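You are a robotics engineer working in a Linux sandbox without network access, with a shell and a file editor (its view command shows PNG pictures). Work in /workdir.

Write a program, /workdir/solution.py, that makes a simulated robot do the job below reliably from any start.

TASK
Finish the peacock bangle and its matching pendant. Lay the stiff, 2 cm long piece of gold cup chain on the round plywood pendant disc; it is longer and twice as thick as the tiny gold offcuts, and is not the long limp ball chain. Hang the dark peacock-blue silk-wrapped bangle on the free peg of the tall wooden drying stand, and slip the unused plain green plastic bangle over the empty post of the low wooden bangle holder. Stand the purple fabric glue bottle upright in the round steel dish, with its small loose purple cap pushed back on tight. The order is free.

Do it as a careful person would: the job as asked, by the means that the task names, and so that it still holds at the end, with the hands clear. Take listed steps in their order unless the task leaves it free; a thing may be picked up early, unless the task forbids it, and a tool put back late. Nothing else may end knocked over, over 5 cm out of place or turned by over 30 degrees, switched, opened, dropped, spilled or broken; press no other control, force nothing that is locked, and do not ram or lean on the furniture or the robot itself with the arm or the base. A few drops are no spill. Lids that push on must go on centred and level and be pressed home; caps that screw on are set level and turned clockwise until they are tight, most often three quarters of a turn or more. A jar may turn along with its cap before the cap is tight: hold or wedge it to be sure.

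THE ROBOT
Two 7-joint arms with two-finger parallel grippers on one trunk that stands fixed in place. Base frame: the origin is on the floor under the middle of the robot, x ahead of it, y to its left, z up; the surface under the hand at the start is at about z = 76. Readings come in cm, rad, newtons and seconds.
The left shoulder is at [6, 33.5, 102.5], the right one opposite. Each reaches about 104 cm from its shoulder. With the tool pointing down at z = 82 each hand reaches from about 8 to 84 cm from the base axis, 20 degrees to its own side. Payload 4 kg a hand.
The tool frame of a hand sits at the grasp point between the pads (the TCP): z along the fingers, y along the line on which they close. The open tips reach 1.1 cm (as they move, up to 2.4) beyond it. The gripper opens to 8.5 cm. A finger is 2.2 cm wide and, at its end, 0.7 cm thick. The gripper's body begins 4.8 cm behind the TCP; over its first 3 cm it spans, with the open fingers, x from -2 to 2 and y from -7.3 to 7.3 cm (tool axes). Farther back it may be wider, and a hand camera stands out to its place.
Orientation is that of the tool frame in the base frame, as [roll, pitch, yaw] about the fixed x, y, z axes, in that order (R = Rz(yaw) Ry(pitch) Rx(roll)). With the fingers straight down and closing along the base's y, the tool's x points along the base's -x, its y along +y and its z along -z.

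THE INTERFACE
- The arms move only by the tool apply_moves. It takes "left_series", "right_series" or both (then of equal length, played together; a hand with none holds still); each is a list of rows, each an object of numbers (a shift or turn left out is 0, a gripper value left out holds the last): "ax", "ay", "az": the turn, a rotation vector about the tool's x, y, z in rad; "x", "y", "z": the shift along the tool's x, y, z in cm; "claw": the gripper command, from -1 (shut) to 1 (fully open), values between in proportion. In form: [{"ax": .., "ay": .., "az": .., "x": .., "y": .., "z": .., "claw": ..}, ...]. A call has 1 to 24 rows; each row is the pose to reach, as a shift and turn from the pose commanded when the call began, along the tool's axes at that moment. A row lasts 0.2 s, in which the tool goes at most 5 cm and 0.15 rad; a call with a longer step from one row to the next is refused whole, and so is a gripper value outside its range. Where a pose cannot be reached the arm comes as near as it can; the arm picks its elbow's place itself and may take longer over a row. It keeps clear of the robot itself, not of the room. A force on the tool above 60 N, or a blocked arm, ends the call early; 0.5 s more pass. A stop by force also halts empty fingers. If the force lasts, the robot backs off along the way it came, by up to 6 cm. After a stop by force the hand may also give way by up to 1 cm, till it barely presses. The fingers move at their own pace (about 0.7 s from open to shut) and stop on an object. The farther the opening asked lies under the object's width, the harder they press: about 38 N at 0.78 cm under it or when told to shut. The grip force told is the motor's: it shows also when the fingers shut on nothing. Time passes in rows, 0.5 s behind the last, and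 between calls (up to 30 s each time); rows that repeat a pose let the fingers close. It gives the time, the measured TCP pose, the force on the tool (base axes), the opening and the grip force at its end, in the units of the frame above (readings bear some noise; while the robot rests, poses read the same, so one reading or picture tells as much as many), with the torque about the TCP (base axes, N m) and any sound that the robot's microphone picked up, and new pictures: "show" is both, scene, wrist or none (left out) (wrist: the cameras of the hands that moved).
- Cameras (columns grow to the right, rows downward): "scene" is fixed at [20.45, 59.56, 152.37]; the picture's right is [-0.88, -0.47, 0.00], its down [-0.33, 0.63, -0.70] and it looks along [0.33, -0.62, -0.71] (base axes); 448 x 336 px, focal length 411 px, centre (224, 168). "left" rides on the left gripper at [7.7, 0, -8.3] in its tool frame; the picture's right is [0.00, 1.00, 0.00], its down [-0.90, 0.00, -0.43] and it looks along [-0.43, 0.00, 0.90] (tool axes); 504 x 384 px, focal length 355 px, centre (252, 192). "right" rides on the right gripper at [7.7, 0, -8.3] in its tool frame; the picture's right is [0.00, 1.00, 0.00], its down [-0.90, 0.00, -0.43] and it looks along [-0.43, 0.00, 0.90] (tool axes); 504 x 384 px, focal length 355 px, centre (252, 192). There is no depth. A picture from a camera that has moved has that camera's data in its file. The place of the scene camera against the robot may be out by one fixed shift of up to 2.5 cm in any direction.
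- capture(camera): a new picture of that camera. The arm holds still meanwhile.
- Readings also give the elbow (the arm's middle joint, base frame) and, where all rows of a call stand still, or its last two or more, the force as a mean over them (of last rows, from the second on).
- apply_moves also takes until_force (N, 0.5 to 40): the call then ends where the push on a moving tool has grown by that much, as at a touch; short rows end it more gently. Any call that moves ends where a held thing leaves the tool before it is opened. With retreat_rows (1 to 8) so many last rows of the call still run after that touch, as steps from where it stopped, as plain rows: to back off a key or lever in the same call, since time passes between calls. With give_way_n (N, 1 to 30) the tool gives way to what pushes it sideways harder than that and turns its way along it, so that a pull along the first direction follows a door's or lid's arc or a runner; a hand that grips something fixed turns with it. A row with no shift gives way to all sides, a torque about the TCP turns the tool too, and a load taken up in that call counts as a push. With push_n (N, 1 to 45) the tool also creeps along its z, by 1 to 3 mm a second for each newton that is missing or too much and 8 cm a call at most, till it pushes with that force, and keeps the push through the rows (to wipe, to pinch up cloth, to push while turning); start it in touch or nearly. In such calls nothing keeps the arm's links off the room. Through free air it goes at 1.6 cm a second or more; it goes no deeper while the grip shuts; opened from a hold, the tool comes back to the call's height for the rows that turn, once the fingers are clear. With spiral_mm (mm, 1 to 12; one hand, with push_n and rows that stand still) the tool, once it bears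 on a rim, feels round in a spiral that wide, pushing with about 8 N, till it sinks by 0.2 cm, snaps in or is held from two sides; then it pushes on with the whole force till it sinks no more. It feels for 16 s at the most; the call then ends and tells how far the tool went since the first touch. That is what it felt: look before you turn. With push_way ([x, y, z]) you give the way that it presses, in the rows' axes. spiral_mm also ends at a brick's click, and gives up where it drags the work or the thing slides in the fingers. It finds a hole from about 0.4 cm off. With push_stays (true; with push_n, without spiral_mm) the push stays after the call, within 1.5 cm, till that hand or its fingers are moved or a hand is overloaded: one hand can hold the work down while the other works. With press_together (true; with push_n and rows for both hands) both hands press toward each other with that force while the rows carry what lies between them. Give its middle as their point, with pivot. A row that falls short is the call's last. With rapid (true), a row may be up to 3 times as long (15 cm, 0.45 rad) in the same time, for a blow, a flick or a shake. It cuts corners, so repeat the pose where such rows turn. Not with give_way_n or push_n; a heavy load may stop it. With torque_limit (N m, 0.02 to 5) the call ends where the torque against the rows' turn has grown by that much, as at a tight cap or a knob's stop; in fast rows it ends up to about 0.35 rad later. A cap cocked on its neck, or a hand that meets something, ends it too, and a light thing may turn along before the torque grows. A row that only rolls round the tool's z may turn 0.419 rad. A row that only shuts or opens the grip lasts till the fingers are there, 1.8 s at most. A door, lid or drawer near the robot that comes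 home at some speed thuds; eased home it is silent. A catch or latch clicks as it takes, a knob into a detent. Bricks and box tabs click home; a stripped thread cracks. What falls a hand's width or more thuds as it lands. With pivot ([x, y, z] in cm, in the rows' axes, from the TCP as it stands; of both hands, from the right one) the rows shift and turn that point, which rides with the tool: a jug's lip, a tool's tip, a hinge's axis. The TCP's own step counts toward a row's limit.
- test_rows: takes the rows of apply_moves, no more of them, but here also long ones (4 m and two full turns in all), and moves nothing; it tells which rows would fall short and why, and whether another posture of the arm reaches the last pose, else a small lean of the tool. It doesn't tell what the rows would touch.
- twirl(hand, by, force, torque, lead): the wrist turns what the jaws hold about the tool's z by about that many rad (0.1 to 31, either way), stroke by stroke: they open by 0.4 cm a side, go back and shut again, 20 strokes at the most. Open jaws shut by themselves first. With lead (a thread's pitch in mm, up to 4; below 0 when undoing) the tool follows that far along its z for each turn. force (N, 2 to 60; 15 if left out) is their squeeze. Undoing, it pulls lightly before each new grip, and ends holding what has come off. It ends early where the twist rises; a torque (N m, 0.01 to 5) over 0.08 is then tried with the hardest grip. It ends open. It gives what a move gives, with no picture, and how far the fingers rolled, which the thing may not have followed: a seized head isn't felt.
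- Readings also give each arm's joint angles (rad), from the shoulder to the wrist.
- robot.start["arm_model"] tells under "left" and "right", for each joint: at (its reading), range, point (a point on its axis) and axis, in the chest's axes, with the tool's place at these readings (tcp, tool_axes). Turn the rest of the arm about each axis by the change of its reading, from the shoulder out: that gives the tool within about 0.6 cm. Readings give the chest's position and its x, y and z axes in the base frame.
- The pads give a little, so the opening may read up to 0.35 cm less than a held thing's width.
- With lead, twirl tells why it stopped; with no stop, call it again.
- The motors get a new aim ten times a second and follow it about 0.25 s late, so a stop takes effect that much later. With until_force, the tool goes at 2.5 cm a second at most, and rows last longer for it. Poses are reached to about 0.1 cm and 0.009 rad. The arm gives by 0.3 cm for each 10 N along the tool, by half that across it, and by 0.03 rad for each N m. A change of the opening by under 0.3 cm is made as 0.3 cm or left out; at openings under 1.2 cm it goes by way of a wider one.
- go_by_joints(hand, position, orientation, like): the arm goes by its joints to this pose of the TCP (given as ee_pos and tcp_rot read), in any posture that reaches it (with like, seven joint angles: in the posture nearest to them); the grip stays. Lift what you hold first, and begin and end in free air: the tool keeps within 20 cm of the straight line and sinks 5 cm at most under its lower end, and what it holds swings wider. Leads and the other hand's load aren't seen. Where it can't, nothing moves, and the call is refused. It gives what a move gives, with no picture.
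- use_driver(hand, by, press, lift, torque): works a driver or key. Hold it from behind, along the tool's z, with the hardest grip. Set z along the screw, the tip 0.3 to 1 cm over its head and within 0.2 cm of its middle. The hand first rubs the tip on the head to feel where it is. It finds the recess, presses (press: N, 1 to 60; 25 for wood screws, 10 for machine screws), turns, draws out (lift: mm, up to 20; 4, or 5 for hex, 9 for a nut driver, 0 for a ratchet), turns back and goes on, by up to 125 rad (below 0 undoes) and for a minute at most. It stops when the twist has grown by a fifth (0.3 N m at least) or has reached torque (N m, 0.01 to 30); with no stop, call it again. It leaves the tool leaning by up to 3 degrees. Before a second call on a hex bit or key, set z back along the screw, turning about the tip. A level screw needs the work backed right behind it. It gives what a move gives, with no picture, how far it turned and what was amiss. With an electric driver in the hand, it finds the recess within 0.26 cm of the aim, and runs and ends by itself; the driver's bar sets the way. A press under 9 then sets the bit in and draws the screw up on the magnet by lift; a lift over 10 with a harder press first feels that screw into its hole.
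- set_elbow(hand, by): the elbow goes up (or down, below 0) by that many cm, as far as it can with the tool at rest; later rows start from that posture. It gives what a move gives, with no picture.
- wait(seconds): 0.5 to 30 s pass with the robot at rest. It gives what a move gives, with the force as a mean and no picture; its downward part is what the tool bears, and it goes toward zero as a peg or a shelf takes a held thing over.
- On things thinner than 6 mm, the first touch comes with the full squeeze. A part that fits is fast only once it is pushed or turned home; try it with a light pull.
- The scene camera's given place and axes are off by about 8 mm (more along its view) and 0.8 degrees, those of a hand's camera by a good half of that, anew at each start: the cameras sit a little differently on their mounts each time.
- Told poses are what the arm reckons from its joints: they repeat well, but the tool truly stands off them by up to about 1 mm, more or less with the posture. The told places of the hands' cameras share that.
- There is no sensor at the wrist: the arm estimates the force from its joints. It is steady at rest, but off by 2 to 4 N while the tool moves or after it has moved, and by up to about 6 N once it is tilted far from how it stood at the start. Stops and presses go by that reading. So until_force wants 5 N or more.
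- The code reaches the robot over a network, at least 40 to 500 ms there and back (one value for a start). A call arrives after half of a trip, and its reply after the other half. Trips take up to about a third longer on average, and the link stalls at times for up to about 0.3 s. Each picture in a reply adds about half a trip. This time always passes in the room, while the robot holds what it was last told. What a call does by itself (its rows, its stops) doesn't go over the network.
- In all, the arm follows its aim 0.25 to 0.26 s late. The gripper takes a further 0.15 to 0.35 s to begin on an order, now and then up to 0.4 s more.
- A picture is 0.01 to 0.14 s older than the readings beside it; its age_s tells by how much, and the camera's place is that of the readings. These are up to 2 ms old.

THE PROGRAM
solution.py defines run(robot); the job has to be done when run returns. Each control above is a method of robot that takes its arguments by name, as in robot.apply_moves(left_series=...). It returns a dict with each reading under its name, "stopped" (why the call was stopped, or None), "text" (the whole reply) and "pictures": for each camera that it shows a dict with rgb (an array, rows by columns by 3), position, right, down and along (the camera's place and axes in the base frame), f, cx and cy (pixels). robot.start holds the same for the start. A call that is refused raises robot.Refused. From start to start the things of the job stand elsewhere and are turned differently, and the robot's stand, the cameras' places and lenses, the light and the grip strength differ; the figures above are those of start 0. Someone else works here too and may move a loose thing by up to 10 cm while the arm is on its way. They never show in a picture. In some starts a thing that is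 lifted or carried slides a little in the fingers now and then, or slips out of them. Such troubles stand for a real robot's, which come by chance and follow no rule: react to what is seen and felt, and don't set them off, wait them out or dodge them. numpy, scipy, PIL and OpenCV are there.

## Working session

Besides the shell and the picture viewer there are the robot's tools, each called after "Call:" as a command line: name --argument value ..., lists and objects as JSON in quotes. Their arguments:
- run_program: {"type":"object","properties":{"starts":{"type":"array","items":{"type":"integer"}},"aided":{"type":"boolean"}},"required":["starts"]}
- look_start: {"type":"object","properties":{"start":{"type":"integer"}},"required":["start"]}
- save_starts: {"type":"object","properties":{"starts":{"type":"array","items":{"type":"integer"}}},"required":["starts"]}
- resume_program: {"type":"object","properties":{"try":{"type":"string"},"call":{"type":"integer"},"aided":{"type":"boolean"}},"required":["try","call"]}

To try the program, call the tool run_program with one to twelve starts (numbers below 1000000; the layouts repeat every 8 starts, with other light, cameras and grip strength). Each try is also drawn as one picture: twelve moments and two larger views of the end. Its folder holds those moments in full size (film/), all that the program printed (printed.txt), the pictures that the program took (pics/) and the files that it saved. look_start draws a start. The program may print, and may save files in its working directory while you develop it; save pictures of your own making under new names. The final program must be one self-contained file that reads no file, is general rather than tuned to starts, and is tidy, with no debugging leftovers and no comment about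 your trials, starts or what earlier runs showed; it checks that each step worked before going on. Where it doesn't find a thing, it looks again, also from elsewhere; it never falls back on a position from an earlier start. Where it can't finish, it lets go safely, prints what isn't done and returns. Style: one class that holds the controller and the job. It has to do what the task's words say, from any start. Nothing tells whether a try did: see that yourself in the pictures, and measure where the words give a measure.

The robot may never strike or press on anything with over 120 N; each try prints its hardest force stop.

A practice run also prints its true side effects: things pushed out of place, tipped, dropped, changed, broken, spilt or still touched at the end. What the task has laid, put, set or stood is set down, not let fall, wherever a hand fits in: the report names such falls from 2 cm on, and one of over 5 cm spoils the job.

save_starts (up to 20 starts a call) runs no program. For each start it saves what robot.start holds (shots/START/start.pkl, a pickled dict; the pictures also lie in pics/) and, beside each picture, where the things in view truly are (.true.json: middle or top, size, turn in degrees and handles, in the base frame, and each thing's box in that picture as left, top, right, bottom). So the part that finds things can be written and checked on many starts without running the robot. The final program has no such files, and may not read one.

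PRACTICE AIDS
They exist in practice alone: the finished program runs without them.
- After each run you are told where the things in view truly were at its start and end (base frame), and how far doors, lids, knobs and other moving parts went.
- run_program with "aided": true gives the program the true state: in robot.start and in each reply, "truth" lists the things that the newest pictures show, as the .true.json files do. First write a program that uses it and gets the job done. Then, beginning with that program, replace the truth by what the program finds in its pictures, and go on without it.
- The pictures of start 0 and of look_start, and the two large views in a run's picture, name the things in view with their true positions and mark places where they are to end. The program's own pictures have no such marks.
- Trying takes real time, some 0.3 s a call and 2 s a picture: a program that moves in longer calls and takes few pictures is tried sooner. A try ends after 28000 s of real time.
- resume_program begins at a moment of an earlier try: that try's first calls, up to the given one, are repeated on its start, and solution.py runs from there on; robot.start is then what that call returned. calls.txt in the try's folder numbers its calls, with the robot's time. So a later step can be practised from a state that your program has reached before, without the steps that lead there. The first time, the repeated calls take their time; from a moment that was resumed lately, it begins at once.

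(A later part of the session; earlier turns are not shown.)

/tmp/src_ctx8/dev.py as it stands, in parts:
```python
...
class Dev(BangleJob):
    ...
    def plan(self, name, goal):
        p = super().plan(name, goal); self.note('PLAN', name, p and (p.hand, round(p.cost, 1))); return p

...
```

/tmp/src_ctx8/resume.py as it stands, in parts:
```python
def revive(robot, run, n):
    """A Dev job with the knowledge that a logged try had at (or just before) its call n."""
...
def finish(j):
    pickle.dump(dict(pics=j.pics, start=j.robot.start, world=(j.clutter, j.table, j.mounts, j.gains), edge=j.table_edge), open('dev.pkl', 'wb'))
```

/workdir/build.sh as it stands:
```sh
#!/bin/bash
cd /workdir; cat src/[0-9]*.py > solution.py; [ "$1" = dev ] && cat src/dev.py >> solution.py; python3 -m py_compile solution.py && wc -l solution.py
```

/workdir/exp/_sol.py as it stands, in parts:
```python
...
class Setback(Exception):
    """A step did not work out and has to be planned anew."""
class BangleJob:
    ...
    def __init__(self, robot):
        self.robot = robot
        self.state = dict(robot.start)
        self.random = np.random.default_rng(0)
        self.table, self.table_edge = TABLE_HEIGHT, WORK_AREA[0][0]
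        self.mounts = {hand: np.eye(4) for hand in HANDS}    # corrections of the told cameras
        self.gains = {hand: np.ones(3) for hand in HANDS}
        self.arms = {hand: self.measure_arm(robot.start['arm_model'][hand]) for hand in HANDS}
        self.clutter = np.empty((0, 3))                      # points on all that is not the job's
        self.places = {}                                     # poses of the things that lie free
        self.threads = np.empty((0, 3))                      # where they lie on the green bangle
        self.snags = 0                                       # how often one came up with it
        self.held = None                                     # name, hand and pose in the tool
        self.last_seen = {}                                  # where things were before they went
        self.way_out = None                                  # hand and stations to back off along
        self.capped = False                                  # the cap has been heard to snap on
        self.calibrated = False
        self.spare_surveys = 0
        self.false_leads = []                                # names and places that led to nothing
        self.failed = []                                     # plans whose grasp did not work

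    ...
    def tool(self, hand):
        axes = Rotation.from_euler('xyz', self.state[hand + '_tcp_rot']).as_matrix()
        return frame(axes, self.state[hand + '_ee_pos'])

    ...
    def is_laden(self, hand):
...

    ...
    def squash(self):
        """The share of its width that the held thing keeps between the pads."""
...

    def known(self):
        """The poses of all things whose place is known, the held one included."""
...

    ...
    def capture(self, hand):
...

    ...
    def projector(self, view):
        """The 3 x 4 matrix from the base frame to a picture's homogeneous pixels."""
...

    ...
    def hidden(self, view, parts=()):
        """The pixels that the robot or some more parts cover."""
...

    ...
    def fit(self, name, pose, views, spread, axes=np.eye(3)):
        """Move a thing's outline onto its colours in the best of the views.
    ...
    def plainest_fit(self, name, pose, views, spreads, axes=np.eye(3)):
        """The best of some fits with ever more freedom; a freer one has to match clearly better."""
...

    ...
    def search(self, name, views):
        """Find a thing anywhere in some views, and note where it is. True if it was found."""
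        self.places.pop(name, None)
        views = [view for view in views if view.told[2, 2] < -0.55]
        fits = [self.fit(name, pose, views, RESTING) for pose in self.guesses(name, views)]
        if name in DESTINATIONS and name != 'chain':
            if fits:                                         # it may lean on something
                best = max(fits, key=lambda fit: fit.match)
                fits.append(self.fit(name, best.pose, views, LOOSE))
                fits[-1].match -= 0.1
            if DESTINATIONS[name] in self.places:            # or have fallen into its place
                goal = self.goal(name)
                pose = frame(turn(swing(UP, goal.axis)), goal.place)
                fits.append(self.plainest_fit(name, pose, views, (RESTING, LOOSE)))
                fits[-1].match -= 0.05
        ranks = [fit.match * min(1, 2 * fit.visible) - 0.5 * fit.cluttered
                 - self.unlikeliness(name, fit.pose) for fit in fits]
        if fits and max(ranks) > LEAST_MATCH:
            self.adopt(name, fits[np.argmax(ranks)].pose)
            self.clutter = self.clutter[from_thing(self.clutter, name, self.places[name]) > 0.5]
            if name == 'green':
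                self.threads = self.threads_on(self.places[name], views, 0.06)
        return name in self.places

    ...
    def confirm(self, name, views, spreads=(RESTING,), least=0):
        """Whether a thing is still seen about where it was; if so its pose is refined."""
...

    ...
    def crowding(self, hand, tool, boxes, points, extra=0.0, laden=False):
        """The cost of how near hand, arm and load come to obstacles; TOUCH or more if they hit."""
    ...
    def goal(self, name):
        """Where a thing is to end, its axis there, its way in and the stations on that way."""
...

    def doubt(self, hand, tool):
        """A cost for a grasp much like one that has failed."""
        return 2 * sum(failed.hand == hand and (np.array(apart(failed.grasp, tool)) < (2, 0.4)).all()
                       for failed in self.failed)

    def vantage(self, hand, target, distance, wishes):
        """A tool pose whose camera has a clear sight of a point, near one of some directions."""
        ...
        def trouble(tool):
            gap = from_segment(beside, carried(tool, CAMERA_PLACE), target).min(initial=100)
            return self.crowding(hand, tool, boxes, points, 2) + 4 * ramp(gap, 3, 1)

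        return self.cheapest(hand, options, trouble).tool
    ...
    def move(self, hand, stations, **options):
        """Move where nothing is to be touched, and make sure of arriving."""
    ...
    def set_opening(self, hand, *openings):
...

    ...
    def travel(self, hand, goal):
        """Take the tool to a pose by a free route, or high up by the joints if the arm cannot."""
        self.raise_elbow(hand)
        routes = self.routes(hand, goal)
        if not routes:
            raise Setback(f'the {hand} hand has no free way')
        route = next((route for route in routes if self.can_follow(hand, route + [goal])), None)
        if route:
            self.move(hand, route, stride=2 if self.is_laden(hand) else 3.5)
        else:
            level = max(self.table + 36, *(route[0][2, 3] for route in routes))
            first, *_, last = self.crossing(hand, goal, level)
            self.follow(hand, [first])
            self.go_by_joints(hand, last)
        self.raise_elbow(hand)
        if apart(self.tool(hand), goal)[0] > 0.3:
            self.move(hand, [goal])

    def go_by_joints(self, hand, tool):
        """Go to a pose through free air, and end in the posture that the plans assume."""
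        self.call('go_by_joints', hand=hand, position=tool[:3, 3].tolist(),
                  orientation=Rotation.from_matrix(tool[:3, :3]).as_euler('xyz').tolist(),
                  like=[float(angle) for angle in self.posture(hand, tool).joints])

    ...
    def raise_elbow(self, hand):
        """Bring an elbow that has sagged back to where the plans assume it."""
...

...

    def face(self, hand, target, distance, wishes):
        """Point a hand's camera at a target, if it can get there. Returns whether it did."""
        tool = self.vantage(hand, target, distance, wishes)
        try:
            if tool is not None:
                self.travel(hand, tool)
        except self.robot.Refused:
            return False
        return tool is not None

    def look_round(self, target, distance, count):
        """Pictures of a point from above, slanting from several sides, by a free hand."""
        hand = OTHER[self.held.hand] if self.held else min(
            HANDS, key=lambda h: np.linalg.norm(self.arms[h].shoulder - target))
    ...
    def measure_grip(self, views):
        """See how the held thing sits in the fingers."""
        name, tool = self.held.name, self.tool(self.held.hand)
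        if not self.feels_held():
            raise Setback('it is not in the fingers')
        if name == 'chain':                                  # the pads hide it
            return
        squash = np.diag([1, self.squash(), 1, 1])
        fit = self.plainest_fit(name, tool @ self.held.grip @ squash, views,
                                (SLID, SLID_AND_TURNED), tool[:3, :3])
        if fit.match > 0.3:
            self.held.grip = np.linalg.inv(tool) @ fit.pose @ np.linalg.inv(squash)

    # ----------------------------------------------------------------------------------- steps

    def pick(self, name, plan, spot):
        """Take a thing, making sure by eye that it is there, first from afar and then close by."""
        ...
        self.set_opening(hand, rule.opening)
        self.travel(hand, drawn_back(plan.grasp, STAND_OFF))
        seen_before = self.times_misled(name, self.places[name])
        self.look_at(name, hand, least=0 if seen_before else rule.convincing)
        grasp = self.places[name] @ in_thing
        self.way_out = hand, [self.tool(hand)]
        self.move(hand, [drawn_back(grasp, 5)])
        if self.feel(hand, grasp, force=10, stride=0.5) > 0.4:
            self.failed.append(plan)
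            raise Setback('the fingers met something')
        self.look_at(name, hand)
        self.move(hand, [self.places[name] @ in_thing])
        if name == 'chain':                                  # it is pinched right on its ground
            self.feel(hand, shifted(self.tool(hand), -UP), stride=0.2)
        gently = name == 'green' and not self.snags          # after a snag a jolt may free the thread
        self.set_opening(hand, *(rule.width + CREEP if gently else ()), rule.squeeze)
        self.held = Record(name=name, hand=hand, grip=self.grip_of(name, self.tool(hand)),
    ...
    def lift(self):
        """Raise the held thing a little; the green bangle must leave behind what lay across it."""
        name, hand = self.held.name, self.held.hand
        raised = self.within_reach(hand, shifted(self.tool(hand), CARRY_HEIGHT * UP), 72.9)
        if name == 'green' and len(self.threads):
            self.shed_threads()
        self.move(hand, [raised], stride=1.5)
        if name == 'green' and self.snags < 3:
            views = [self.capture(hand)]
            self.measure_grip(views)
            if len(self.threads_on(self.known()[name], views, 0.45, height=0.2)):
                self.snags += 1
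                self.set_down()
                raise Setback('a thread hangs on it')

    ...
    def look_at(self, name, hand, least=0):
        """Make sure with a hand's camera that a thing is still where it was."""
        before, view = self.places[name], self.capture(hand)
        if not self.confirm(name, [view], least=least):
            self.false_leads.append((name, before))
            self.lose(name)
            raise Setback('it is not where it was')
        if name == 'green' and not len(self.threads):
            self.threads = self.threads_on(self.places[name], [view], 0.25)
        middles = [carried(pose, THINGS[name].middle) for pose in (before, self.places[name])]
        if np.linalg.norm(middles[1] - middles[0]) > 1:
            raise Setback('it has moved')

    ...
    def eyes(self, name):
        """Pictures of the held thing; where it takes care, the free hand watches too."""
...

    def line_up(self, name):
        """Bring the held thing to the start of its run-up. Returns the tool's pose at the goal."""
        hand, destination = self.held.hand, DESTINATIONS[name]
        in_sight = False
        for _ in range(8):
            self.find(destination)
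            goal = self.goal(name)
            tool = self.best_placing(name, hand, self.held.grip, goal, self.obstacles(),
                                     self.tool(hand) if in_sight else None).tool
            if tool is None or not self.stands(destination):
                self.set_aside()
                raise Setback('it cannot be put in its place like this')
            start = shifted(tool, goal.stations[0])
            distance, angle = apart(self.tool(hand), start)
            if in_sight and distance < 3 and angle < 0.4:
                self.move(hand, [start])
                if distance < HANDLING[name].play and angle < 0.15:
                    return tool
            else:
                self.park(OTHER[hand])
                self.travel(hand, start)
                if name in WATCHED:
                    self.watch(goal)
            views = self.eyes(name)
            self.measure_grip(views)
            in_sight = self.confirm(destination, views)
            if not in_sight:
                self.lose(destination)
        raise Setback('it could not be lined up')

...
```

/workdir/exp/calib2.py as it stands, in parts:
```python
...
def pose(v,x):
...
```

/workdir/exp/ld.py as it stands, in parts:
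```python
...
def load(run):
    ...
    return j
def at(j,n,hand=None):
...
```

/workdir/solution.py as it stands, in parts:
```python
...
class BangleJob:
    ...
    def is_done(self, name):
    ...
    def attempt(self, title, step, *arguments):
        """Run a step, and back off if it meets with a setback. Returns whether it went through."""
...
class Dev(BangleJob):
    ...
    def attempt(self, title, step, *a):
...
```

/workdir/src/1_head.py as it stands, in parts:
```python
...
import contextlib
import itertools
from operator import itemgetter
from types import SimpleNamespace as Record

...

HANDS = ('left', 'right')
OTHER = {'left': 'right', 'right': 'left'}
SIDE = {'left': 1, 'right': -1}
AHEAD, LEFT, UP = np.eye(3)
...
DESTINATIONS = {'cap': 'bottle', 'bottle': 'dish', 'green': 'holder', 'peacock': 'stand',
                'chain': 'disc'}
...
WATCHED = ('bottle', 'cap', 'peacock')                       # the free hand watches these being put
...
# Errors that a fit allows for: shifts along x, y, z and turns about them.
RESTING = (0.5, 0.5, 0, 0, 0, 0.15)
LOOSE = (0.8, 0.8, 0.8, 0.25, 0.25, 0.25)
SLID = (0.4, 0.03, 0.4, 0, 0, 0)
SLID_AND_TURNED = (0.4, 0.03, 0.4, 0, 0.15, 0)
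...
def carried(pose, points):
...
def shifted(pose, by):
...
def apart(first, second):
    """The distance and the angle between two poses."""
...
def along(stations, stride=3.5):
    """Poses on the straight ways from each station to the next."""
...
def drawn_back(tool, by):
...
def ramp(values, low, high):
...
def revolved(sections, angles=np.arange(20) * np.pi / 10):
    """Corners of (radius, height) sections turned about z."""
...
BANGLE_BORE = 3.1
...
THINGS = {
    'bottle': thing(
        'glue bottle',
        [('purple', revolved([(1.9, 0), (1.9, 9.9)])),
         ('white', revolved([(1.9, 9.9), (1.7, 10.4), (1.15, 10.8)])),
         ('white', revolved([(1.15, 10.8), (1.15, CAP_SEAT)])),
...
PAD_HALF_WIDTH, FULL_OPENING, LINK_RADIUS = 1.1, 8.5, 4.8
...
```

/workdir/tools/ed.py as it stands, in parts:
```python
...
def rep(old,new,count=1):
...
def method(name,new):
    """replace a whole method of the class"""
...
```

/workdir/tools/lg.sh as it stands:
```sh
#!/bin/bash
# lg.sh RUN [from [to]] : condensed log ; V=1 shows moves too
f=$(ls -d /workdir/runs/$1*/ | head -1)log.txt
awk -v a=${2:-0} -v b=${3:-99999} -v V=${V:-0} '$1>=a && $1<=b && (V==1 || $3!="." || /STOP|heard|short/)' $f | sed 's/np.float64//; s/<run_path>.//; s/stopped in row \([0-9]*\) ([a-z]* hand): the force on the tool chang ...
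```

```bash
cd /workdir/exp && cat > z7.py <<'E'
from ld import *
import os,re
R=[]
for d in sorted(glob.glob('/workdir/runs/0[345]*_start*/')):
    run=os.path.basename(d[:-1])
    if run[:3] not in ('036','042','043','052'): continue
    j=load(run)
    P=[p for p in j.pics if p['held'] and p['held'].name=='bottle' and p['hand']==p['held'].hand]
    for p in P[:(3 if '61' in run else 1)]:
        v=at(j,p['n']); j.capped=run[:3] in('043','052') and '61' not in run
        T=j.tool(v.hand); pose=T@j.held.grip; out=[]
        ms=[j.fit('bottle',shifted(pose,-s*pose[:3,2]),[v],(0,)*6).match for s in (-1,0,1,2,3,4)]
        print(run,p['n'],np.round(ms,2),'t%.0f'%np.degrees(np.arccos(-T[2,2])),'f' if T[2,0]<0 else '')
E
python3 z7.py; cd ..; for r in runs/04[23]_start* runs/052_start*; do awk '/== pick bottle/{p=1} /== lift/{if(p)q=1;p=0} /== release|SETBACK/{if(q)printf "| ";q=0} q&&/ g[1-9]/{for(i=1;i<=NF;i++)if($i~/^w[0-9]/)printf "%s ",substr($i,2)}' $r/log.txt; echo; done | sed 's/3\.8/./g' | cut -c1-170
```

```text
036_start40 90 [0.56 0.79 0.68 0.53 0.35 0.26] t57 f
036_start41 90 [ 0.78  0.85  0.6  -0.12  0.78  0.21] t57 
036_start42 119 [ 0.61  0.75  0.71  0.29  0.72 -0.06] t57 
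036_start43 92 [0.66 0.85 0.75 0.07 0.82 0.78] t57 
036_start44 91 [ 0.69  0.84  0.74 -0.02  0.84  0.81] t57 
036_start45 123 [0.64 0.85 0.79 0.04 0.   0.02] t57 
036_start46 156 [ 0.61  0.81  0.75  0.27 -0.19 -0.24] t57 
036_start47 90 [ 0.68  0.87  0.74  0.03 -0.    0.04] t57 
042_start41 91 [ 0.79  0.8   0.53 -0.09  0.17 -0.03] t57 
042_start42 128 [ 0.65  0.82  0.7   0.08 -0.03 -0.09] t57 
042_start45 94 [0.58 0.8  0.92 0.82 0.32 0.31] t57 
042_start48 92 [0.63 0.88 0.81 0.6  0.4  0.31] t57 f
042_start49 92 [ 0.73  0.85  0.68 -0.09  0.83  0.8 ] t57 
042_start50 91 [0.66 0.83 0.74 0.05 0.82 0.79] t57 
042_start51 93 [0.66 0.82 0.8  0.48 0.81 0.77] t57 
042_start52 90 [ 0.74  0.86  0.67 -0.12  0.83  0.79] t57 
043_start49 174 [ 0.55  0.78  0.84  0.72  0.24 -0.02] t57 
043_start50 199 [ 0.57  0.74  0.64  0.3  -0.09 -0.11] t57 
043_start52 168 [ 0.61  0.85  0.76  0.41 -0.03 -0.1 ] t57 
043_start53 167 [ 0.59  0.81  0.76  0.42 -0.04 -0.07] t57 
052_start54 171 [ 0.58  0.85  0.81  0.57  0.01 -0.11] t57 
052_start55 177 [ 0.57  0.79  0.72  0.42 -0.06 -0.24] t57 
052_start56 188 [ 0.45  0.69  0.85  0.77  0.37 -0.05] t57 
052_start57 163 [ 0.59  0.83  0.78  0.51 -0.07 -0.15] t57 
052_start58 174 [ 0.57  0.81  0.72  0.33 -0.08 -0.08] t57 
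052_start59 258 [ 0.59  0.81  0.75  0.45 -0.06 -0.13] t57 
052_start60 169 [ 0.57  0.87  0.83  0.59 -0.04 -0.14] t57 
052_start61 255 [0.49 0.59 0.65 0.68 0.72 0.72] t57 
052_start61 283 [0.42 0.51 0.61 0.66 0.68 0.69] t57 
052_start61 286 [0.57 0.65 0.64 0.62 0.67 0.68] t57 
.3 .3 .3 .3 .3 .3 .3 | 
2.76 | .8 .8 .8 .8 .8 .8 .8 | 
.4 .4 .4 .4 .4 .4 .4 .4 | 
.5 .5 .5 .5 .5 .5 .5 | 
.5 .5 .5 .5 .5 .5 .5 | 
.9 .9 .9 .9 .9 .9 .5 | 
.9 .9 .9 .9 .9 .9 .9 | 
.4 .4 .4 .4 .4 .4 .4 | 
.5 .5 .5 .5 | .5 .5 .5 .5 .5 .5 .5 .5 | 
.5 .5 3.66 3.66 | .9 .9 .5 .5 .5 .5 | 
.4 .4 .4 .4 | .4 .4 .4 .4 .4 | 
.3 .3 .3 .3 | .3 .3 .3 .3 .3 | 
.3 .3 .3 .3 .3 | .3 .3 .3 .3 .3 | 
.3 .3 .3 .3 | .3 .3 .3 .3 .3 .3 .3 | 
.5 .5 .5 .5 | .5 .5 .5 .5 .5 .5 .5 | 
.4 .4 .8 .8 | .8 .8 .8 .8 .8 .8 | 
.5 .5 .5 .5 | .5 .5 .5 .5 .5 .5 | 
.5 .5 .5 .5 | .5 .5 .5 .5 .5 .5 | 
.5 .5 .5 .5 | .5 .5 .5 .5 .5 .5 | 
.4 .4 .4 .4 | .4 .9 .9 .9 .9 .9 .9 .9 | 
```

```bash
cd /workdir && cp -r src /tmp/src_ctx9 && cat tools/ed.py && cat tools/xv.sh && cat exp/x14.py && cat src/resume.py
```

```text
import glob
def rep(old,new,count=1):
    hits=[f for f in sorted(glob.glob('/workdir/src/*.py')) if old in open(f).read()]
    assert len(hits)==1,(hits,old[:60])
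    s=open(hits[0]).read(); assert s.count(old)==count,(s.count(old),old[:60])
    open(hits[0],'w').write(s.replace(old,new))
def method(name,new):
    """replace a whole method of the class"""
    import re
    for f in sorted(glob.glob('/workdir/src/[0-9]*.py')):
        s=open(f).read(); m=re.search(r'^    def %s\(.*?(?=^    def |^    @|^    # ---|^def |\Z)'%name,s,re.S|re.M)
        if m:
            tail=m.group(0)[len(m.group(0).rstrip('\n')):]
            open(f,'w').write(s[:m.start()]+(new.strip('\n')+tail if new.strip() else '')+s[m.end():]); return
    raise KeyError(name)
#!/bin/bash
cd /workdir; ./build.sh dev >/dev/null; echo "VARIANT = $2" >> solution.py; cat src/resume.py exp/$1.py >> solution.py


def run(robot):
    RUN, N, SEED, CAPS, BOTTLES = VARIANT
    j = revive(robot, RUN, N); rnd = np.random.default_rng(SEED); left = {'cap': CAPS, 'bottle': BOTTLES}
    j.spare_surveys = 2; j.capped = not CAPS
    plain = j.line_up

    def line_up(name):
        if not left.get(name):
            return plain(name)
        left[name] -= 1; h = j.held.hand; g = j.goal(name)
        if name == 'cap':
            tool = j.best_placing(name, h, j.held.grip, g, j.obstacles()).tool
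            j.park(OTHER[h]); j.travel(h, shifted(tool, g.stations[0]))
            back = -j.tool(h)[:3, 2] * [1, 1, 0]; back /= np.linalg.norm(back)
            d = rnd.choice([0.6, 1.2, 2.0, 3.5]); by = turn(UP * rnd.uniform(-1.5, 1.5)) @ back * d
            j.move(h, [shifted(j.tool(h), by)])
            if d > 3: j.move(h, [shifted(j.tool(h), -rnd.uniform(0, 8) * UP)])
        else:
            T = j.tool(h); R = turn(T[:3, 1] * rnd.uniform(0.3, 0.6) * rnd.choice([-1, 1])); by = 0
            j.move(h, [frame(R @ T[:3, :3], T[:3, 3] + UP)])
        j.note('DROP', name, by)
        j.set_opening(h, HANDLING[name].opening); j.call('wait', seconds=1)
        if name == 'bottle': j.move(h, [drawn_back(j.tool(h), 7)]) if not setattr(j, 'keep', (j.lose(name), 0)) else 0
        else: j.set_opening(h, 0)
        raise Setback('dropped on purpose')
    j.line_up = line_up
    try:
        for name in ('cap', 'bottle'):
            for k in range(3 * left[name] + 4):
                if not j.is_done(name): j.attempt(name, j.advance, name)
            print(name, j.is_done(name), left)
        if j.is_done('bottle'): j.inspect('bottle')
        print('capped', j.capped)
    finally:
        finish(j)


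def revive(robot, run, n):
    """A Dev job with the knowledge that a logged try had at (or just before) its call n."""
    np.set_printoptions(precision=2, suppress=True, linewidth=200)
    import glob
    d = pickle.load(open(glob.glob('/workdir/runs/%s*/dev.pkl' % run)[0], 'rb'))
    now = dict(robot.start)

    class R:
        start = d['start']
        def __getattr__(s, k): return getattr(robot, k)
    j = Dev(R()); j.clutter, j.table, j.mounts, j.gains = d['world']
    p = [p for p in d['pics'] if p['n'] <= n][-1]
    j.state.update(p['state']); j.state.update(now); j.places = dict(p['places']); j.held = p['held']; j.calibrated = True; j.table_edge = d.get('edge', 35); j.n = n
    return j


def finish(j):
    pickle.dump(dict(pics=j.pics, start=j.robot.start, world=(j.clutter, j.table, j.mounts, j.gains), edge=j.table_edge), open('dev.pkl', 'wb'))
```

```bash
cd /workdir/exp && cat > z8.py <<'E'
from ld import *
import os,re
A=np.arange(240)*np.pi/120
def spikes(j,bangle,views,lin,h=0.55):
    top=carried(bangle,revolved([(3.18,h)],A)); S=[]
    for view in views:
        seen=carried(j.projector(view),top); px=(seen[:,1::-1]/seen[:,2:]).T
        im=cv2.GaussianBlur(view.rgb,(0,0),0.6)+10.0; r=im[...,0]/im[...,1]
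        pale=map_coordinates(r if lin else np.log(r),px,order=1)
        S.append(np.ma.array(pale-median_filter(pale,21,mode='wrap'),mask=map_coordinates(j.hidden(view),px,order=0,cval=1)))
    s=np.ma.median(np.ma.array(S),axis=0).filled(0)
    ang=np.degrees(np.arctan2(*(top-bangle[:3,3]).T[1::-1]))%360
    on=(ang>125)&(ang<195)
    return s[on].max(),s[~on].max()
for d in sorted(glob.glob('/workdir/runs/0[345]*_start*/')):
    run=os.path.basename(d[:-1])
    if run[:3] not in ('036','042','052'): continue
    j=load(run); P=[p for p in j.pics if 'green' in p['places']][0]['places']['green']
    V=[at(j,p['n'],p['hand']) for p in j.pics[:18]]; V=[v for v in V if v.told[2,2]<-0.55]
    n=[int(l.split()[0]) for l in open(d+'log.txt') if '== pick green' in l][0]
    p=[p for p in j.pics if p['n']>n][0]; v=at(j,p['n']); j.confirm('green',[v]); Q=j.places['green']
    print(run,'survey log %.3f %.3f  lin %.3f %.3f | hover log %.2f %.2f lin %.2f %.2f'%(*spikes(j,P,V,0),*spikes(j,P,V,1),*spikes(j,Q,[v],0),*spikes(j,Q,[v],1)))
E
python3 z8.py
```

```text
036_start40 survey log 0.159 0.029  lin 0.065 0.011 | hover log 0.63 0.08 lin 0.21 0.03
036_start41 survey log 0.156 0.027  lin 0.064 0.012 | hover log 0.54 0.10 lin 0.17 0.03
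036_start42 survey log 0.141 0.029  lin 0.064 0.010 | hover log 0.05 0.04 lin 0.04 0.03
036_start43 survey log 0.182 0.032  lin 0.085 0.018 | hover log 0.55 0.11 lin 0.17 0.03
036_start44 survey log 0.155 0.029  lin 0.063 0.015 | hover log 0.59 0.10 lin 0.19 0.03
036_start45 survey log 0.138 0.021  lin 0.054 0.016 | hover log 0.56 0.10 lin 0.17 0.03
036_start46 survey log 0.142 0.028  lin 0.060 0.010 | hover log 0.54 0.09 lin 0.17 0.03
036_start47 survey log 0.162 0.048  lin 0.066 0.021 | hover log 0.64 0.09 lin 0.21 0.03
042_start41 survey log 0.115 0.025  lin 0.049 0.011 | hover log 0.63 0.12 lin 0.20 0.03
042_start42 survey log 0.206 0.029  lin 0.085 0.013 | hover log 0.61 0.09 lin 0.21 0.03
042_start45 survey log 0.142 0.014  lin 0.058 0.008 | hover log 0.59 0.08 lin 0.19 0.03
042_start48 survey log 0.154 0.033  lin 0.067 0.014 | hover log 0.64 0.11 lin 0.21 0.04
042_start49 survey log 0.164 0.053  lin 0.073 0.025 | hover log 0.59 0.09 lin 0.18 0.02
042_start50 survey log 0.195 0.025  lin 0.090 0.009 | hover log 0.61 0.09 lin 0.21 0.03
042_start51 survey log 0.193 0.021  lin 0.083 0.008 | hover log 0.68 0.12 lin 0.23 0.04
042_start52 survey log 0.107 0.040  lin 0.044 0.017 | hover log 0.58 0.12 lin 0.19 0.03
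052_start54 survey log 0.177 0.035  lin 0.079 0.011 | hover log 0.62 0.08 lin 0.19 0.03
052_start55 survey log 0.128 0.038  lin 0.068 0.016 | hover log 0.61 0.12 lin 0.20 0.04
052_start56 survey log 0.142 0.027  lin 0.061 0.013 | hover log 0.63 0.07 lin 0.21 0.02
052_start57 survey log 0.132 0.037  lin 0.051 0.015 | hover log 0.60 0.09 lin 0.20 0.03
052_start58 survey log 0.161 0.045  lin 0.068 0.023 | hover log 0.65 0.10 lin 0.22 0.03
052_start59 survey log 0.127 0.043  lin 0.065 0.020 | hover log 0.63 0.07 lin 0.22 0.03
052_start60 survey log 0.152 0.038  lin 0.073 0.017 | hover log 0.48 0.11 lin 0.15 0.03
052_start61 survey log 0.205 0.033  lin 0.086 0.016 | hover log 0.12 0.18 lin 0.03 0.06
```

```bash
cd /workdir && cat > /tmp/e1.py <<'E'
import sys; sys.path.insert(0,'tools')
from ed import *
method('threads_on','''
    def threads_on(self, bangle, views, contrast, heights=(0.55,)):
        """The places where something pale lies across the green bangle's wall."""
        sections = [(BANGLE_BORE + 0.08, height * np.sign(bangle[2, 2])) for height in heights]
        wall = carried(bangle, revolved(sections, np.arange(240) * np.pi / 120))
        spikes = []
        for view in views:
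            seen = carried(self.projector(view), wall)
            pixels = (seen[:, 1::-1] / seen[:, 2:]).T.reshape(2, len(heights), -1)
            image = cv2.GaussianBlur(view.rgb, (0, 0), 0.6) + 10.0
            pale = map_coordinates(image[..., 0] / image[..., 1], pixels, order=1)
            hidden = map_coordinates(self.hidden(view), pixels, order=0, cval=1)
            spikes.append(np.ma.array(pale - median_filter(pale, (1, 21), mode='wrap'), mask=hidden))
        return wall[np.ma.median(np.ma.array(spikes), axis=0).filled(0).ravel() > contrast]
''')
rep("self.threads_on(self.places[name], views, 0.06)","self.threads_on(self.places[name], views, 0.028)")
rep("self.threads_on(self.places[name], [view], 0.25)","self.threads_on(self.places[name], [view], 0.1)")
rep("self.threads_on(self.known()[name], views, 0.45, height=0.2)","self.threads_on(self.known()[name], views, 0.2, (0.4, 0.2, 0, -0.2, -0.35))")
rep("import itertools\n","import itertools\nimport warnings\n")
rep("HANDS = ('left', 'right')\n","warnings.filterwarnings('ignore', 'Gimbal lock')             # the angles are valid all the same\n\nHANDS = ('left', 'right')\n")
rep("RESTING = (0.5,","FIXED = (0, 0, 0, 0, 0, 0)\nRESTING = (0.5,")
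method('doubt','''
    def doubt(self, hand, tool):
        """A cost for a pose much like one that has failed."""
        return 2 * sum(other == hand and np.less(apart(failed, tool), (10, 0.4)).all()
                       for other, failed in self.failed)
''')
rep("self.failed.append(plan)","self.failed.append((hand, plan.grasp))",2)
rep("# plans whose grasp did not work","# hands and poses that did not work")
rep("""            return self.crowding(hand, tool, boxes, points, 2) + 4 * ramp(gap, 3, 1)
""","""            return (self.crowding(hand, tool, boxes, points, 2) + 4 * ramp(gap, 3, 1)
                    + self.doubt(hand, tool))
""")
method('face','''
    def face(self, hand, target, distance, wishes):
        """Point a hand's camera at a target, if it can get there. Returns whether it did."""
        for _ in range(3):
            tool = self.vantage(hand, target, distance, wishes)
            if tool is None:
                break
            with contextlib.suppress(Setback, self.robot.Refused):
                self.travel(hand, tool)
                return True
            self.failed.append((hand, tool))
        return False
''')
rep("""        if route:
            self.move(hand, route, stride=2 if self.is_laden(hand) else 3.5)
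""","""        if route and self.is_laden(hand) and self.held.name == 'bottle':
            self.carry_bottle(hand, route)
        elif route:
            self.move(hand, route, stride=2 if self.is_laden(hand) else 3.5)
""")
rep("""    def go_by_joints(self, hand, tool):
""","""    def carry_bottle(self, hand, route):
        \"\"\"Follow a route in short legs, as the bottle would sweep the table if it slid unseen.\"\"\"
        poses, matches = along([self.tool(hand)] + route, 2), []
        for first in range(0, len(poses) + 3, 3):
            matches.append(self.fit('bottle', self.known()['bottle'], [self.capture(hand)], FIXED).match)
            if matches[-1] < max(matches[-2:]) - 0.15:
                self.watch(UP)
                self.measure_grip(self.eyes('bottle'))
                raise Setback('it has slid in the fingers')
            if first < len(poses):
                self.raise_elbow(hand)
                self.move(hand, poses[first:first + 3], stride=2.5)

    def go_by_joints(self, hand, tool):
""")
method('watch','''
    def watch(self, run_up):
        """Bring the free hand to where it sees a load and its run-up from beside the holding one."""
        name, hand = self.held.name, OTHER[self.held.hand]
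        target = carried(self.known()[name], THINGS[name].middle) - 0.4 * run_up
        across = np.cross(self.tool(self.held.hand)[:3, 2] + 0.01 * AHEAD, UP)
        across *= 0.87 / np.linalg.norm(across)
        self.set_opening(hand, FULL_OPENING)
        self.face(hand, target, max(22, 1.1 * THINGS[DESTINATIONS[name]].size),
                  [across - 0.5 * UP, -across - 0.5 * UP])
''')
rep("self.watch(goal)","self.watch(goal.stations[0])")
rep("""        squash = np.diag([1, self.squash(), 1, 1])
        fit = self.plainest_fit(name, tool @ self.held.grip @ squash, views,
                                (SLID, SLID_AND_TURNED), tool[:3, :3])
        if fit.match > 0.3:
            self.held.grip = np.linalg.inv(tool) @ fit.pose @ np.linalg.inv(squash)
""","""        squash = np.diag([1, self.squash(), 1, 1])
        for _ in range(4):                                   # a long slide is followed in stages
            pose = tool @ self.held.grip @ squash
            fit = self.plainest_fit(name, pose, views, (SLID, SLID_AND_TURNED), tool[:3, :3])
            if fit.match > 0.3:
                self.held.grip = np.linalg.inv(tool) @ fit.pose @ np.linalg.inv(squash)
            if fit.match <= 0.3 or np.linalg.norm(fit.pose[:3, 3] - pose[:3, 3]) < 0.7:
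                break
""")
rep("""        in_sight = False
        for _ in range(8):
""","""        in_sight, clear_views = False, []
        for _ in range(8):
""")
rep("""                self.travel(hand, start)
                if name in WATCHED:
""","""                if name == 'cap':                            # from nearer the fingers hide the nozzle
                    self.travel(hand, drawn_back(start, 7))
                    clear_views = [self.capture(hand)]
                    self.move(hand, [start])
                else:
                    self.travel(hand, start)
                if name in WATCHED:
""")
rep("in_sight = self.confirm(destination, views)","in_sight = self.confirm(destination, views + clear_views)")
E
python3 /tmp/e1.py && grep -n "failed" src/*.py | cut -c1-140 && grep -n "call(" src/dev.py | head; sed -n 1,200p runs/052_start59/calls.txt | sed -n 108,114p; sed -n 198,204p runs/052_start60/calls.txt
```

```text
src/2_core.py:28:        self.failed = []                                     # hands and poses that did not work
src/4_plan.py:197:        """A cost for a pose much like one that has failed."""
src/4_plan.py:198:        return 2 * sum(other == hand and np.less(apart(failed, tool), (10, 0.4)).all()
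src/4_plan.py:199:                       for other, failed in self.failed)
src/6_job.py:12:            self.failed.append((hand, tool))
src/6_job.py:115:            self.failed.append((hand, plan.grasp))
src/6_job.py:127:            self.failed.append((hand, plan.grasp))
16:    def call(self, control, **kw):
19:            r = super().call(control, **kw)
108 196.1 s capture
109 197.5 s apply_moves
110 198.7 s apply_moves
111 200.3 s apply_moves
112 205.8 s test_rows
113 210.0 s apply_moves
114 210.8 s apply_moves
198 405.9 s apply_moves
199 409.5 s apply_moves
200 412.1 s wait
201 415.4 s apply_moves
202 416.6 s apply_moves
203 416.8 s capture
204 425.0 s test_rows
```

```bash
cd /workdir && cat > /tmp/e2.py <<'E'
import sys; sys.path.insert(0,'tools')
from ed import *
method('carry_bottle','''
    def carry_bottle(self, hand, route):
        """Follow a route in short legs, as the bottle would sweep the table if it slid unseen."""
        def match():
            return self.fit('bottle', self.known()['bottle'], [self.capture(hand)], FIXED).match

        poses, now = along([self.tool(hand)] + route, 2), match()
        for first in range(0, len(poses), 3):
            self.raise_elbow(hand)
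            self.move(hand, poses[first:first + 3], stride=2.5)
            before, now = now, match()
            if now < before - 0.15:
                self.watch(UP)
                self.measure_grip(self.eyes('bottle'))
                raise Setback('it has slid in the fingers')
''')
E
python3 /tmp/e2.py
cat > exp/x15.py <<'E'


def run(robot):
    RUN, N, LIKE, NAMES, CAPPED = VARIANT
    j = revive(robot, RUN, LIKE); j.n = N
    j.spare_surveys = 2; j.capped = CAPPED
    if j.held: j.held.tries = 0
    try:
        if NAMES[0] == 'green':
            d = pickle.load(open('/workdir/runs/%s/dev.pkl' % RUN, 'rb')); p = [p for p in d['pics'] if p['n'] == 193][0]
            j.threads = carried(p['places']['green'], [[-3, 1.2, 0.55]])
            j.threads = p['places']['green'][:3, 3] + np.array([[-3.05, 0.85, 0.55]])
            shed = j.shed_threads; j.shed_threads = lambda: None
            j.attempt('lift', j.lift); j.shed_threads = shed
        for name in NAMES:
            for k in range(6):
                if not j.is_done(name): j.attempt(name, j.advance, name)
            print(name, j.is_done(name))
    finally:
        finish(j)
E
tools/xv.sh x15 "('052_start61',245,254,('bottle',),False)"; tail -3 solution.py
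```

```text
            print(name, j.is_done(name))
    finally:
        finish(j)
```

Call:
resume_program --try "runs/052_start61" --call 245

```text
start 61: the program ran to its end; ended at 584 s after 52 calls; force stops 0; side effects: none; picture: runs/053_start61/film.png
truly, at the start (base frame, cm): plywood pendant disc middle [50.1, 22.2, 76.1], turned -3.0 degrees; peacock silk bangle middle [80.1, 19.2, 76.6], turned -90.0 degrees; drying peg top [55.0, -25.5, 92.7], turned -90.0 degrees; plastic bangle middle [78.5, -0.4, 76.6], turned -90.0 degrees; front bangle post top [52.4, 36.0, 77.4], turned -90.0 degrees; fabric glue bottle middle [73.2, 5.3, 77.9], turned 94.0 degrees; steel dish middle [93.2, -8.5, 77.6], turned -83.0 degrees; beaded silk bangle middle [53.2, -14.5, 89.7], turned -90.0 degrees; beaded silk bangle middle [55.6, -14.5, 89.7], turned -90.0 degrees; beaded silk bangle middle [58.0, -14.5, 89.7], turned -90.0 degrees; drying stand middle [56.0, -20.0, 84.7], turned -90.0 degrees; plastic bangle middle [61.5, 36.1, 82.9], turned -18.0 degrees; glue cap middle [57.0, 6.0, 77.5], turned -90.0 degrees; plastic bangle middle [61.7, 35.8, 81.7], turned -36.0 degrees; plastic bangle middle [61.6, 36.0, 80.5], turned -54.0 degrees; bangle holder middle [57.0, 36.0, 80.6], turned -90.0 degrees
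truly, at the end (base frame, cm): plywood pendant disc middle [50.1, 22.2, 76.1], turned -3.0 degrees; peacock silk bangle middle [80.1, 19.2, 76.6], turned -90.0 degrees; drying peg top [55.0, -25.5, 92.7], turned -90.0 degrees; plastic bangle middle [78.5, -0.4, 76.6], turned -90.0 degrees; front bangle post top [52.4, 36.0, 77.4], turned -90.0 degrees; fabric glue bottle middle [93.3, -8.3, 84.0], turned -90.0 degrees; steel dish middle [93.2, -8.5, 77.6], turned -83.0 degrees; silk thread spool middle [85.3, 3.0, 77.4], turned 166.0 degrees; silk thread spool middle [89.0, 5.1, 77.4], turned 165.0 degrees; lid middle [98.0, -23.5, 84.4], turned -90.0 degrees; tweezers middle [73.5, -14.4, 76.4], turned -2.0 degrees; tweezer leg middle [72.3, -15.0, 76.4], turned to -0.0 degrees (shut 0.0, open 5.0); gold ball chain middle [77.3, 15.1, 76.1]; red stone strip middle [77.2, -22.8, 76.5], turned -81.0 degrees; bead jar middle [98.0, -23.5, 80.4], turned -90.0 degrees; round stone middle [76.7, -25.8, 76.5], turned -21.0 degrees
truly, parts that move: tweezer leg turns from 0 (shut) to 5 (open) degrees: -0 at the start, -0 to -0 on the way, -0 at the end
bottle: it has slid in the fingers
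bottle True
```

```bash
cd /workdir && V=1 W=150 tools/lg.sh 053_start61 | cut -c1-140; tools/xv.sh x15 "('052_start60',202,203,('green',),True)"
```

```text
245 509 == put bottle
247 509 FIT bottle [64.12 14.19 86.34] ax [-0. 0. 1.] d [0. 0. 0.] 0deg m0.78 v0.84 c0.01
248 519 . r 5 [66.48 12.85 87.39] hd43 t56 w3.84 g20.7 F [0 4 1] q [0.6 0.9 -0. 1.7 0.3 -0.4 -0.2] e130 
249 519 FIT bottle [67.45 13.74 86.57] ax [0. 0.01 1.] d [0. 0. 0.] 0deg m0.43 v0.75 c0.02
250 520 . l 1 [49.97 59.91 112.13] hd30 t20 w8.48 g0.1 F [3 0 1] q [0.2 0.3 1.1 1.4 -0.4 1.2 0.4] e142 
252 525 . l 21 [60.86 33.4 112.18] hd-68 t43 w8.48 g0.0 F [4 3 -2] q [-0.1 0.5 0.5 1.2 -1. 1.6 1.5] e139 
253 528 . l 9 [64.64 24.18 112.07] hd-75 t60 w8.48 g0.1 F [3 -1 -1] q [-0.2 0.6 0.3 1.3 -1.2 1.6 1.9] e137 
254 530 . l 8 [64.58 24.19 92.2] hd-75 t60 w8.48 g0.1 F [4 1 -1] q [-0.2 0.9 0.3 1.5 -1.3 1.4 2.4] e129 
256 530 FIT bottle slid [67.31 13.6 84.58] ax [0. 0.01 1.] d [-1.76 -0. 0.95] 0deg m0.78 v0.67 c0.03
256 530 FIT bottle turned [67.27 13.55 84.67] ax [-0.03 -0.02 1.] d [-1.72 0. 0.85] 3deg m0.79 v0.66 c0.02
256 530 FIT bottle slid [67.31 13.58 83.5] ax [0. 0.01 1.] d [-0.91 0.01 0.59] 0deg m0.85 v0.76 c0.01
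256 530 FIT bottle turned [67.28 13.58 83.76] ax [-0.02 -0.01 1.] d [-0.7 -0.01 0.43] 2deg m0.85 v0.74 c0.01
256 530 FIT bottle slid [67.31 13.57 83.41] ax [0. 0.01 1.] d [-0.08 0.01 0.04] 0deg m0.85 v0.77 c0.01
256 530 FIT bottle turned [67.32 13.57 83.47] ax [-0.01 -0.01 1.] d [-0.02 0.01 0.02] 1deg m0.86 v0.76 c0.01
256 530 SETBACK bottle it has slid in the fingers
257 532 == put bottle
259 537 . l 21 [56.48 44.09 112.08] hd-50 t26 w8.48 g0.0 F [4 -1 -1] q [-0.1 0.4 0.7 1.3 -0.7 1.6 1.] e141 
260 540 . l 14 [50. 60.03 112.13] hd31 t20 w8.48 g0.0 F [2 1 1] q [0.2 0.3 1.1 1.4 -0.4 1.2 0.4] e142 
262 540 FIT bottle [67.31 13.57 83.4] ax [0. 0.01 1.] d [0. 0. 0.] 0deg m0.79 v0.89 c0.02
263 547 . r 5 [67.18 11.5 90.38] hd42 t56 w3.84 g21.0 F [1 3 -2] q [0.5 0.8 -0.1 1.7 0.3 -0.3 -0.2] e132 
264 547 FIT bottle [68. 12.23 86.39] ax [0.01 0.01 1.] d [0. 0. 0.] 0deg m0.72 v0.88 c0.03
265 549 . r 5 [69.43 7.72 90.44] hd38 t56 w3.84 g20.8 F [1 3 -1] q [0.5 0.8 -0.1 1.7 0.3 -0.3 -0.2] e132 
266 549 FIT bottle [70.3 8.35 86.45] ax [0.01 0.02 1.] d [0. 0. 0.] 0deg m0.80 v0.85 c0.03
267 550 . r 5 [71.9 4.06 90.49] hd35 t55 w3.84 g20.7 F [-1 3 -1] q [0.4 0.8 -0. 1.6 0.4 -0.3 -0.3] e132 
268 550 FIT bottle [72.75 4.62 86.48] ax [0.03 0.02 1.] d [0. 0. 0.] 0deg m0.76 v0.88 c0.00
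269 552 . r 5 [74.64 0.82 90.36] hd32 t55 w3.84 g20.6 F [-1 4 2] q [0.4 0.8 -0.1 1.6 0.4 -0.2 -0.3] e132 
270 552 FIT bottle [75.52 1.34 86.35] ax [0.03 0.02 1.] d [0. 0. 0.] 0deg m0.68 v0.89 c0.01
271 554 . r 5 [77.77 -1.9 90.54] hd27 t55 w3.84 g20.9 F [0 2 -2] q [0.4 0.8 -0. 1.5 0.4 -0.2 -0.3] e131 
272 554 FIT bottle [78.69 -1.46 86.53] ax [0.03 0.02 1.] d [0. 0. 0.] 0deg m0.64 v0.91 c0.12
273 556 . r 5 [81.28 -4.34 90.49] hd24 t55 w3.84 g21.0 F [1 2 -1] q [0.3 0.9 -0. 1.4 0.3 -0.2 -0.3] e130 
274 556 FIT bottle [82.25 -3.94 86.49] ax [0.02 0.02 1.] d [0. 0. 0.] 0deg m0.69 v0.89 c0.02
275 558 . r 5 [85.17 -6.27 92.39] hd21 t56 w3.84 g20.9 F [0 2 -2] q [0.3 0.9 -0.1 1.3 0.4 -0. -0.3] e129 
276 558 FIT bottle [86.16 -5.9 88.4] ax [0.02 0.01 1.] d [0. 0. 0.] 0deg m0.64 v0.89 c0.00
277 559 . r 5 [89.3 -7.85 92.41] hd17 t56 w3.84 g20.9 F [0 3 0] q [0.3 1. -0. 1.2 0.3 0. -0.3] e126 
278 559 FIT bottle [90.37 -7.55 88.43] ax [0.01 0.01 1.] d [0. 0. 0.] 0deg m0.68 v0.86 c0.00
279 561 . r 4 [92.02 -8.87 92.43] hd15 t57 w3.84 g20.9 F [0 2 -2] q [0.3 1. -0. 1.1 0.3 0.1 -0.3] e124 
280 561 FIT bottle [93.13 -8.58 88.46] ax [0. -0. 1.] d [0. 0. 0.] 0deg m0.66 v0.85 c0.00
281 562 . l 1 [50. 60.06 112.12] hd31 t20 w8.48 g0.1 F [1 2 1] q [0.2 0.3 1.1 1.4 -0.4 1.2 0.4] e142 
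283 567 . l 21 [78.63 15.27 112.2] hd-55 t58 w8.48 g0.1 F [4 3 0] q [0.1 0.7 0.4 1.1 -1.3 1.2 1.2] e134 
284 570 . l 8 [87.15 1.78 112.03] hd-60 t75 w8.48 g0.0 F [2 0 0] q [0.1 1. 0.2 0.7 -1.5 1. 1.6] e125 
285 572 . l 9 [87.11 1.95 89.67] hd-60 t75 w8.48 g0.0 F [5 0 -1] q [0.1 1.3 0.1 0.9 -1.7 1. 2.1] e115 
287 572 FIT bottle slid [93.09 -8.61 88.35] ax [0. -0. 1.] d [-0.11 0. 0.] 0deg m0.86 v0.68 c0.07
287 572 FIT bottle turned [93.12 -8.61 88.34] ax [-0.01 -0. 1.] d [-0.1 0.01 0.03] 1deg m0.86 v0.69 c0.06
287 572 FIT dish [93.04 -8.35 78.15] ax [0. 0. 1.] d [-0.15 0.25 0.] 0deg m0.97 v0.43 c0.01
288 574 . r 3 [92.04 -8.66 92.69] hd15 t57 w3.84 g20.5 F [0 2 -2] q [0.3 1. -0. 1. 0.3 0.1 -0.3] e124 
288 574 == bring_in bottle
289 576 . r 10 {'until_force': 8} [91.97 -8.53 89.15] hd15 t57 w3.84 g20.2 F [0 4 0] q [0.3 1.1 0. 1.1 0.3 0. -0.3] e123 
290 579 . r 12 {'until_force': 5} [92.1 -8.57 88.06] hd15 t58 w3.84 g20.5 F [1 2 0] q [0.3 1.1 0.1 1.1 0.3 -0. -0.3] e122 STOP r11 touch
292 579 FIT dish [93.05 -8.33 78.15] ax [0. 0. 1.] d [0.01 0.02 0.] 0deg m0.98 v0.31 c0.01
292 579 FIT bottle slid [93.19 -8.31 84.08] ax [-0.01 -0. 1.] d [0.04 -0. -0.06] 0deg m0.78 v0.33 c0.04
292 579 FIT bottle turned [93.15 -8.33 84.11] ax [-0.01 0. 1.] d [0.04 0.01 -0.11] 0deg m0.78 v0.33 c0.03
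292 579 == release 
293 580 . r 1 [92.1 -8.58 88.05] hd15 t58 w5.99 g0.1 F [0 2 0] q [0.3 1.1 0.1 1.1 0.3 -0. -0.3] e122 
294 582 . r 7 [84.78 -10.54 92.88] hd15 t58 w5.99 g0.1 F [2 2 0] q [0.4 0.9 0.1 1.4 0.2 -0.2 -0.3] e130 
297 584 FIT bottle [93.18 -8.31 84.1] ax [-0. -0. 1.] d [-0.11 0. 0.] 0deg m0.98 v0.53 c0.10
297 584 FIT bottle [93.22 -8.41 84.84] ax [-0.14 -0.02 0.99] d [-0.08 -0.1 0.73] 8deg m0.93 v0.57 c0.16
```

Call:
resume_program --try "runs/052_start60" --call 202

```text
start 60: the program ran to its end; ended at 501 s after 42 calls; force stops 0; side effects: none; picture: runs/054_start60/film.png
truly, at the start (base frame, cm): gold cup chain middle [66.4, 5.7, 76.2], turned 51.0 degrees; plywood pendant disc middle [42.3, 8.9, 76.1], turned -38.0 degrees; peacock silk bangle middle [70.1, 14.2, 76.6], turned -90.0 degrees; drying peg top [45.0, -30.5, 92.7], turned -90.0 degrees; plastic bangle middle [68.6, -5.4, 76.6], turned -90.0 degrees; front bangle post top [42.4, 31.0, 77.4], turned -90.0 degrees; fabric glue bottle middle [63.2, 0.3, 77.9], turned 94.0 degrees; steel dish middle [81.4, -12.5, 77.6], turned -84.0 degrees; beaded silk bangle middle [43.2, -19.5, 89.7], turned -90.0 degrees; beaded silk bangle middle [45.6, -19.5, 89.7], turned -90.0 degrees; beaded silk bangle middle [48.0, -19.5, 89.7], turned -90.0 degrees; plastic bangle middle [51.5, 31.1, 82.9], turned -18.0 degrees; plastic bangle middle [51.7, 30.9, 81.7], turned -36.0 degrees; plastic bangle middle [51.6, 31.1, 80.5], turned -54.0 degrees; drying stand middle [46.0, -25.0, 84.7], turned -90.0 degrees; plastic bangle middle [51.4, 30.8, 79.3], turned -72.0 degrees
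truly, at the end (base frame, cm): gold cup chain middle [66.4, 5.7, 76.2], turned 51.0 degrees; plywood pendant disc middle [42.3, 8.9, 76.1], turned -38.0 degrees; peacock silk bangle middle [70.1, 14.2, 76.6], turned -90.0 degrees; drying peg top [45.0, -30.5, 92.7], turned -90.0 degrees; plastic bangle middle [42.2, 30.9, 78.0], turned -60.0 degrees; front bangle post top [42.4, 30.9, 77.4], turned -90.0 degrees; fabric glue bottle middle [81.6, -12.5, 84.0], turned -165.0 degrees; steel dish middle [81.4, -12.5, 77.6], turned -84.0 degrees; bangle holder middle [46.9, 30.9, 80.6], turned -90.0 degrees; plastic bangle middle [51.4, 31.0, 82.9], turned -18.0 degrees; plastic bangle middle [51.6, 30.7, 81.7], turned -36.0 degrees; plastic bangle middle [51.5, 30.9, 80.5], turned -54.0 degrees; plastic bangle middle [51.4, 30.7, 79.3], turned -72.0 degrees; plastic bangle middle [51.6, 30.9, 78.1], turned -90.0 degrees; pearl bead chain middle [62.9, 12.4, 76.1]; silk strand middle [58.6, 45.1, 76.1]
truly, parts that move: glue gun trigger turns from 0 (shut) to 22 (open) degrees: -0 at the start, -0 to -0 on the way, -0 at the end; tweezer leg turns from 0 (shut) to 5 (open) degrees: -0 at the start, -0 to -0 on the way, -0 at the end
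lift: a thread hangs on it
green True
```

```bash
cd /workdir && W=150 tools/lg.sh 054_start60 | grep -v "FIT \(stand\|holder\|disc\|peacock\|chain\|dish\|bottle\|cap\)" | cut -c1-120 | head -30; tools/xv.sh x15 "('052_start59',111,119,('cap',),False)"
```

```text
202 417 == lift 
204 418 FIT green slid [68.45 -5.42 82.56] ax [0. 0. 1.] d [-0.02 -0.02 0.04] 0deg m0.88 v0.95 c0.02
204 418 FIT green turned [68.42 -5.42 82.68] ax [-0.04 0.01 1.] d [0.02 -0.02 -0.07] 2deg m0.87 v0.93 c0.02
206 425 . r 4 {'until_force': 5} [68.28 -5.35 78.13] hd-15 t35 w6.83 g40.3 F [-1 0 1] q [0.9 1. 0.5 1.5 0.2 0.4 -1.1] e1
206 425 == release 
208 428 SETBACK lift a thread hangs on it
209 430 == look_round 
220 446 FIT green [68.55 -5.37 76.57] ax [0. 0. 1.] d [0. 0. 0.] 0deg m0.92 v1.00 c0.00
220 446 PLAN green ('right', (0.7))
220 446 == pick green
225 461 FIT green [68.52 -5.38 76.57] ax [0. 0. 1.] d [-0.03 -0.01 0.] 0deg m0.92 v1.00 c0.00
228 465 FIT green [68.48 -5.4 76.57] ax [0. 0. 1.] d [-0.04 -0.02 0.] 0deg m0.91 v0.98 c0.01
230 469 == lift 
232 470 FIT green slid [68.52 -5.43 79.48] ax [0. -0. 1.] d [0.01 -0.01 0.11] 0deg m0.89 v0.97 c0.00
232 470 FIT green turned [68.46 -5.46 79.6] ax [-0.05 -0.03 1.] d [0.02 -0.01 -0.03] 3deg m0.89 v0.95 c0.00
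232 470 == put green
236 487 FIT green slid [42.25 30.92 88.2] ax [-0.11 -0.18 0.98] d [0.11 0. -0.13] 0deg m0.78 v0.93 c0.02
236 487 FIT green turned [42.17 30.78 88.25] ax [-0.17 -0.29 0.94] d [0.03 -0. -0.28] 8deg m0.79 v0.91 c0.02
237 489 == bring_in green
240 496 FIT green slid [42.08 30.66 78.12] ax [-0.1 -0.18 0.98] d [-0.23 0.02 -0.15] 0deg m0.79 v0.75 c0.00
240 496 FIT green turned [42.04 30.62 78.17] ax [-0.13 -0.22 0.97] d [-0.22 0. -0.22] 3deg m0.78 v0.75 c0.00
240 496 == release 
244 501 FIT green [42.18 30.83 77.97] ax [-0. -0. 1.] d [0.1 0.17 0.] 0deg m0.78 v0.84 c0.00
```

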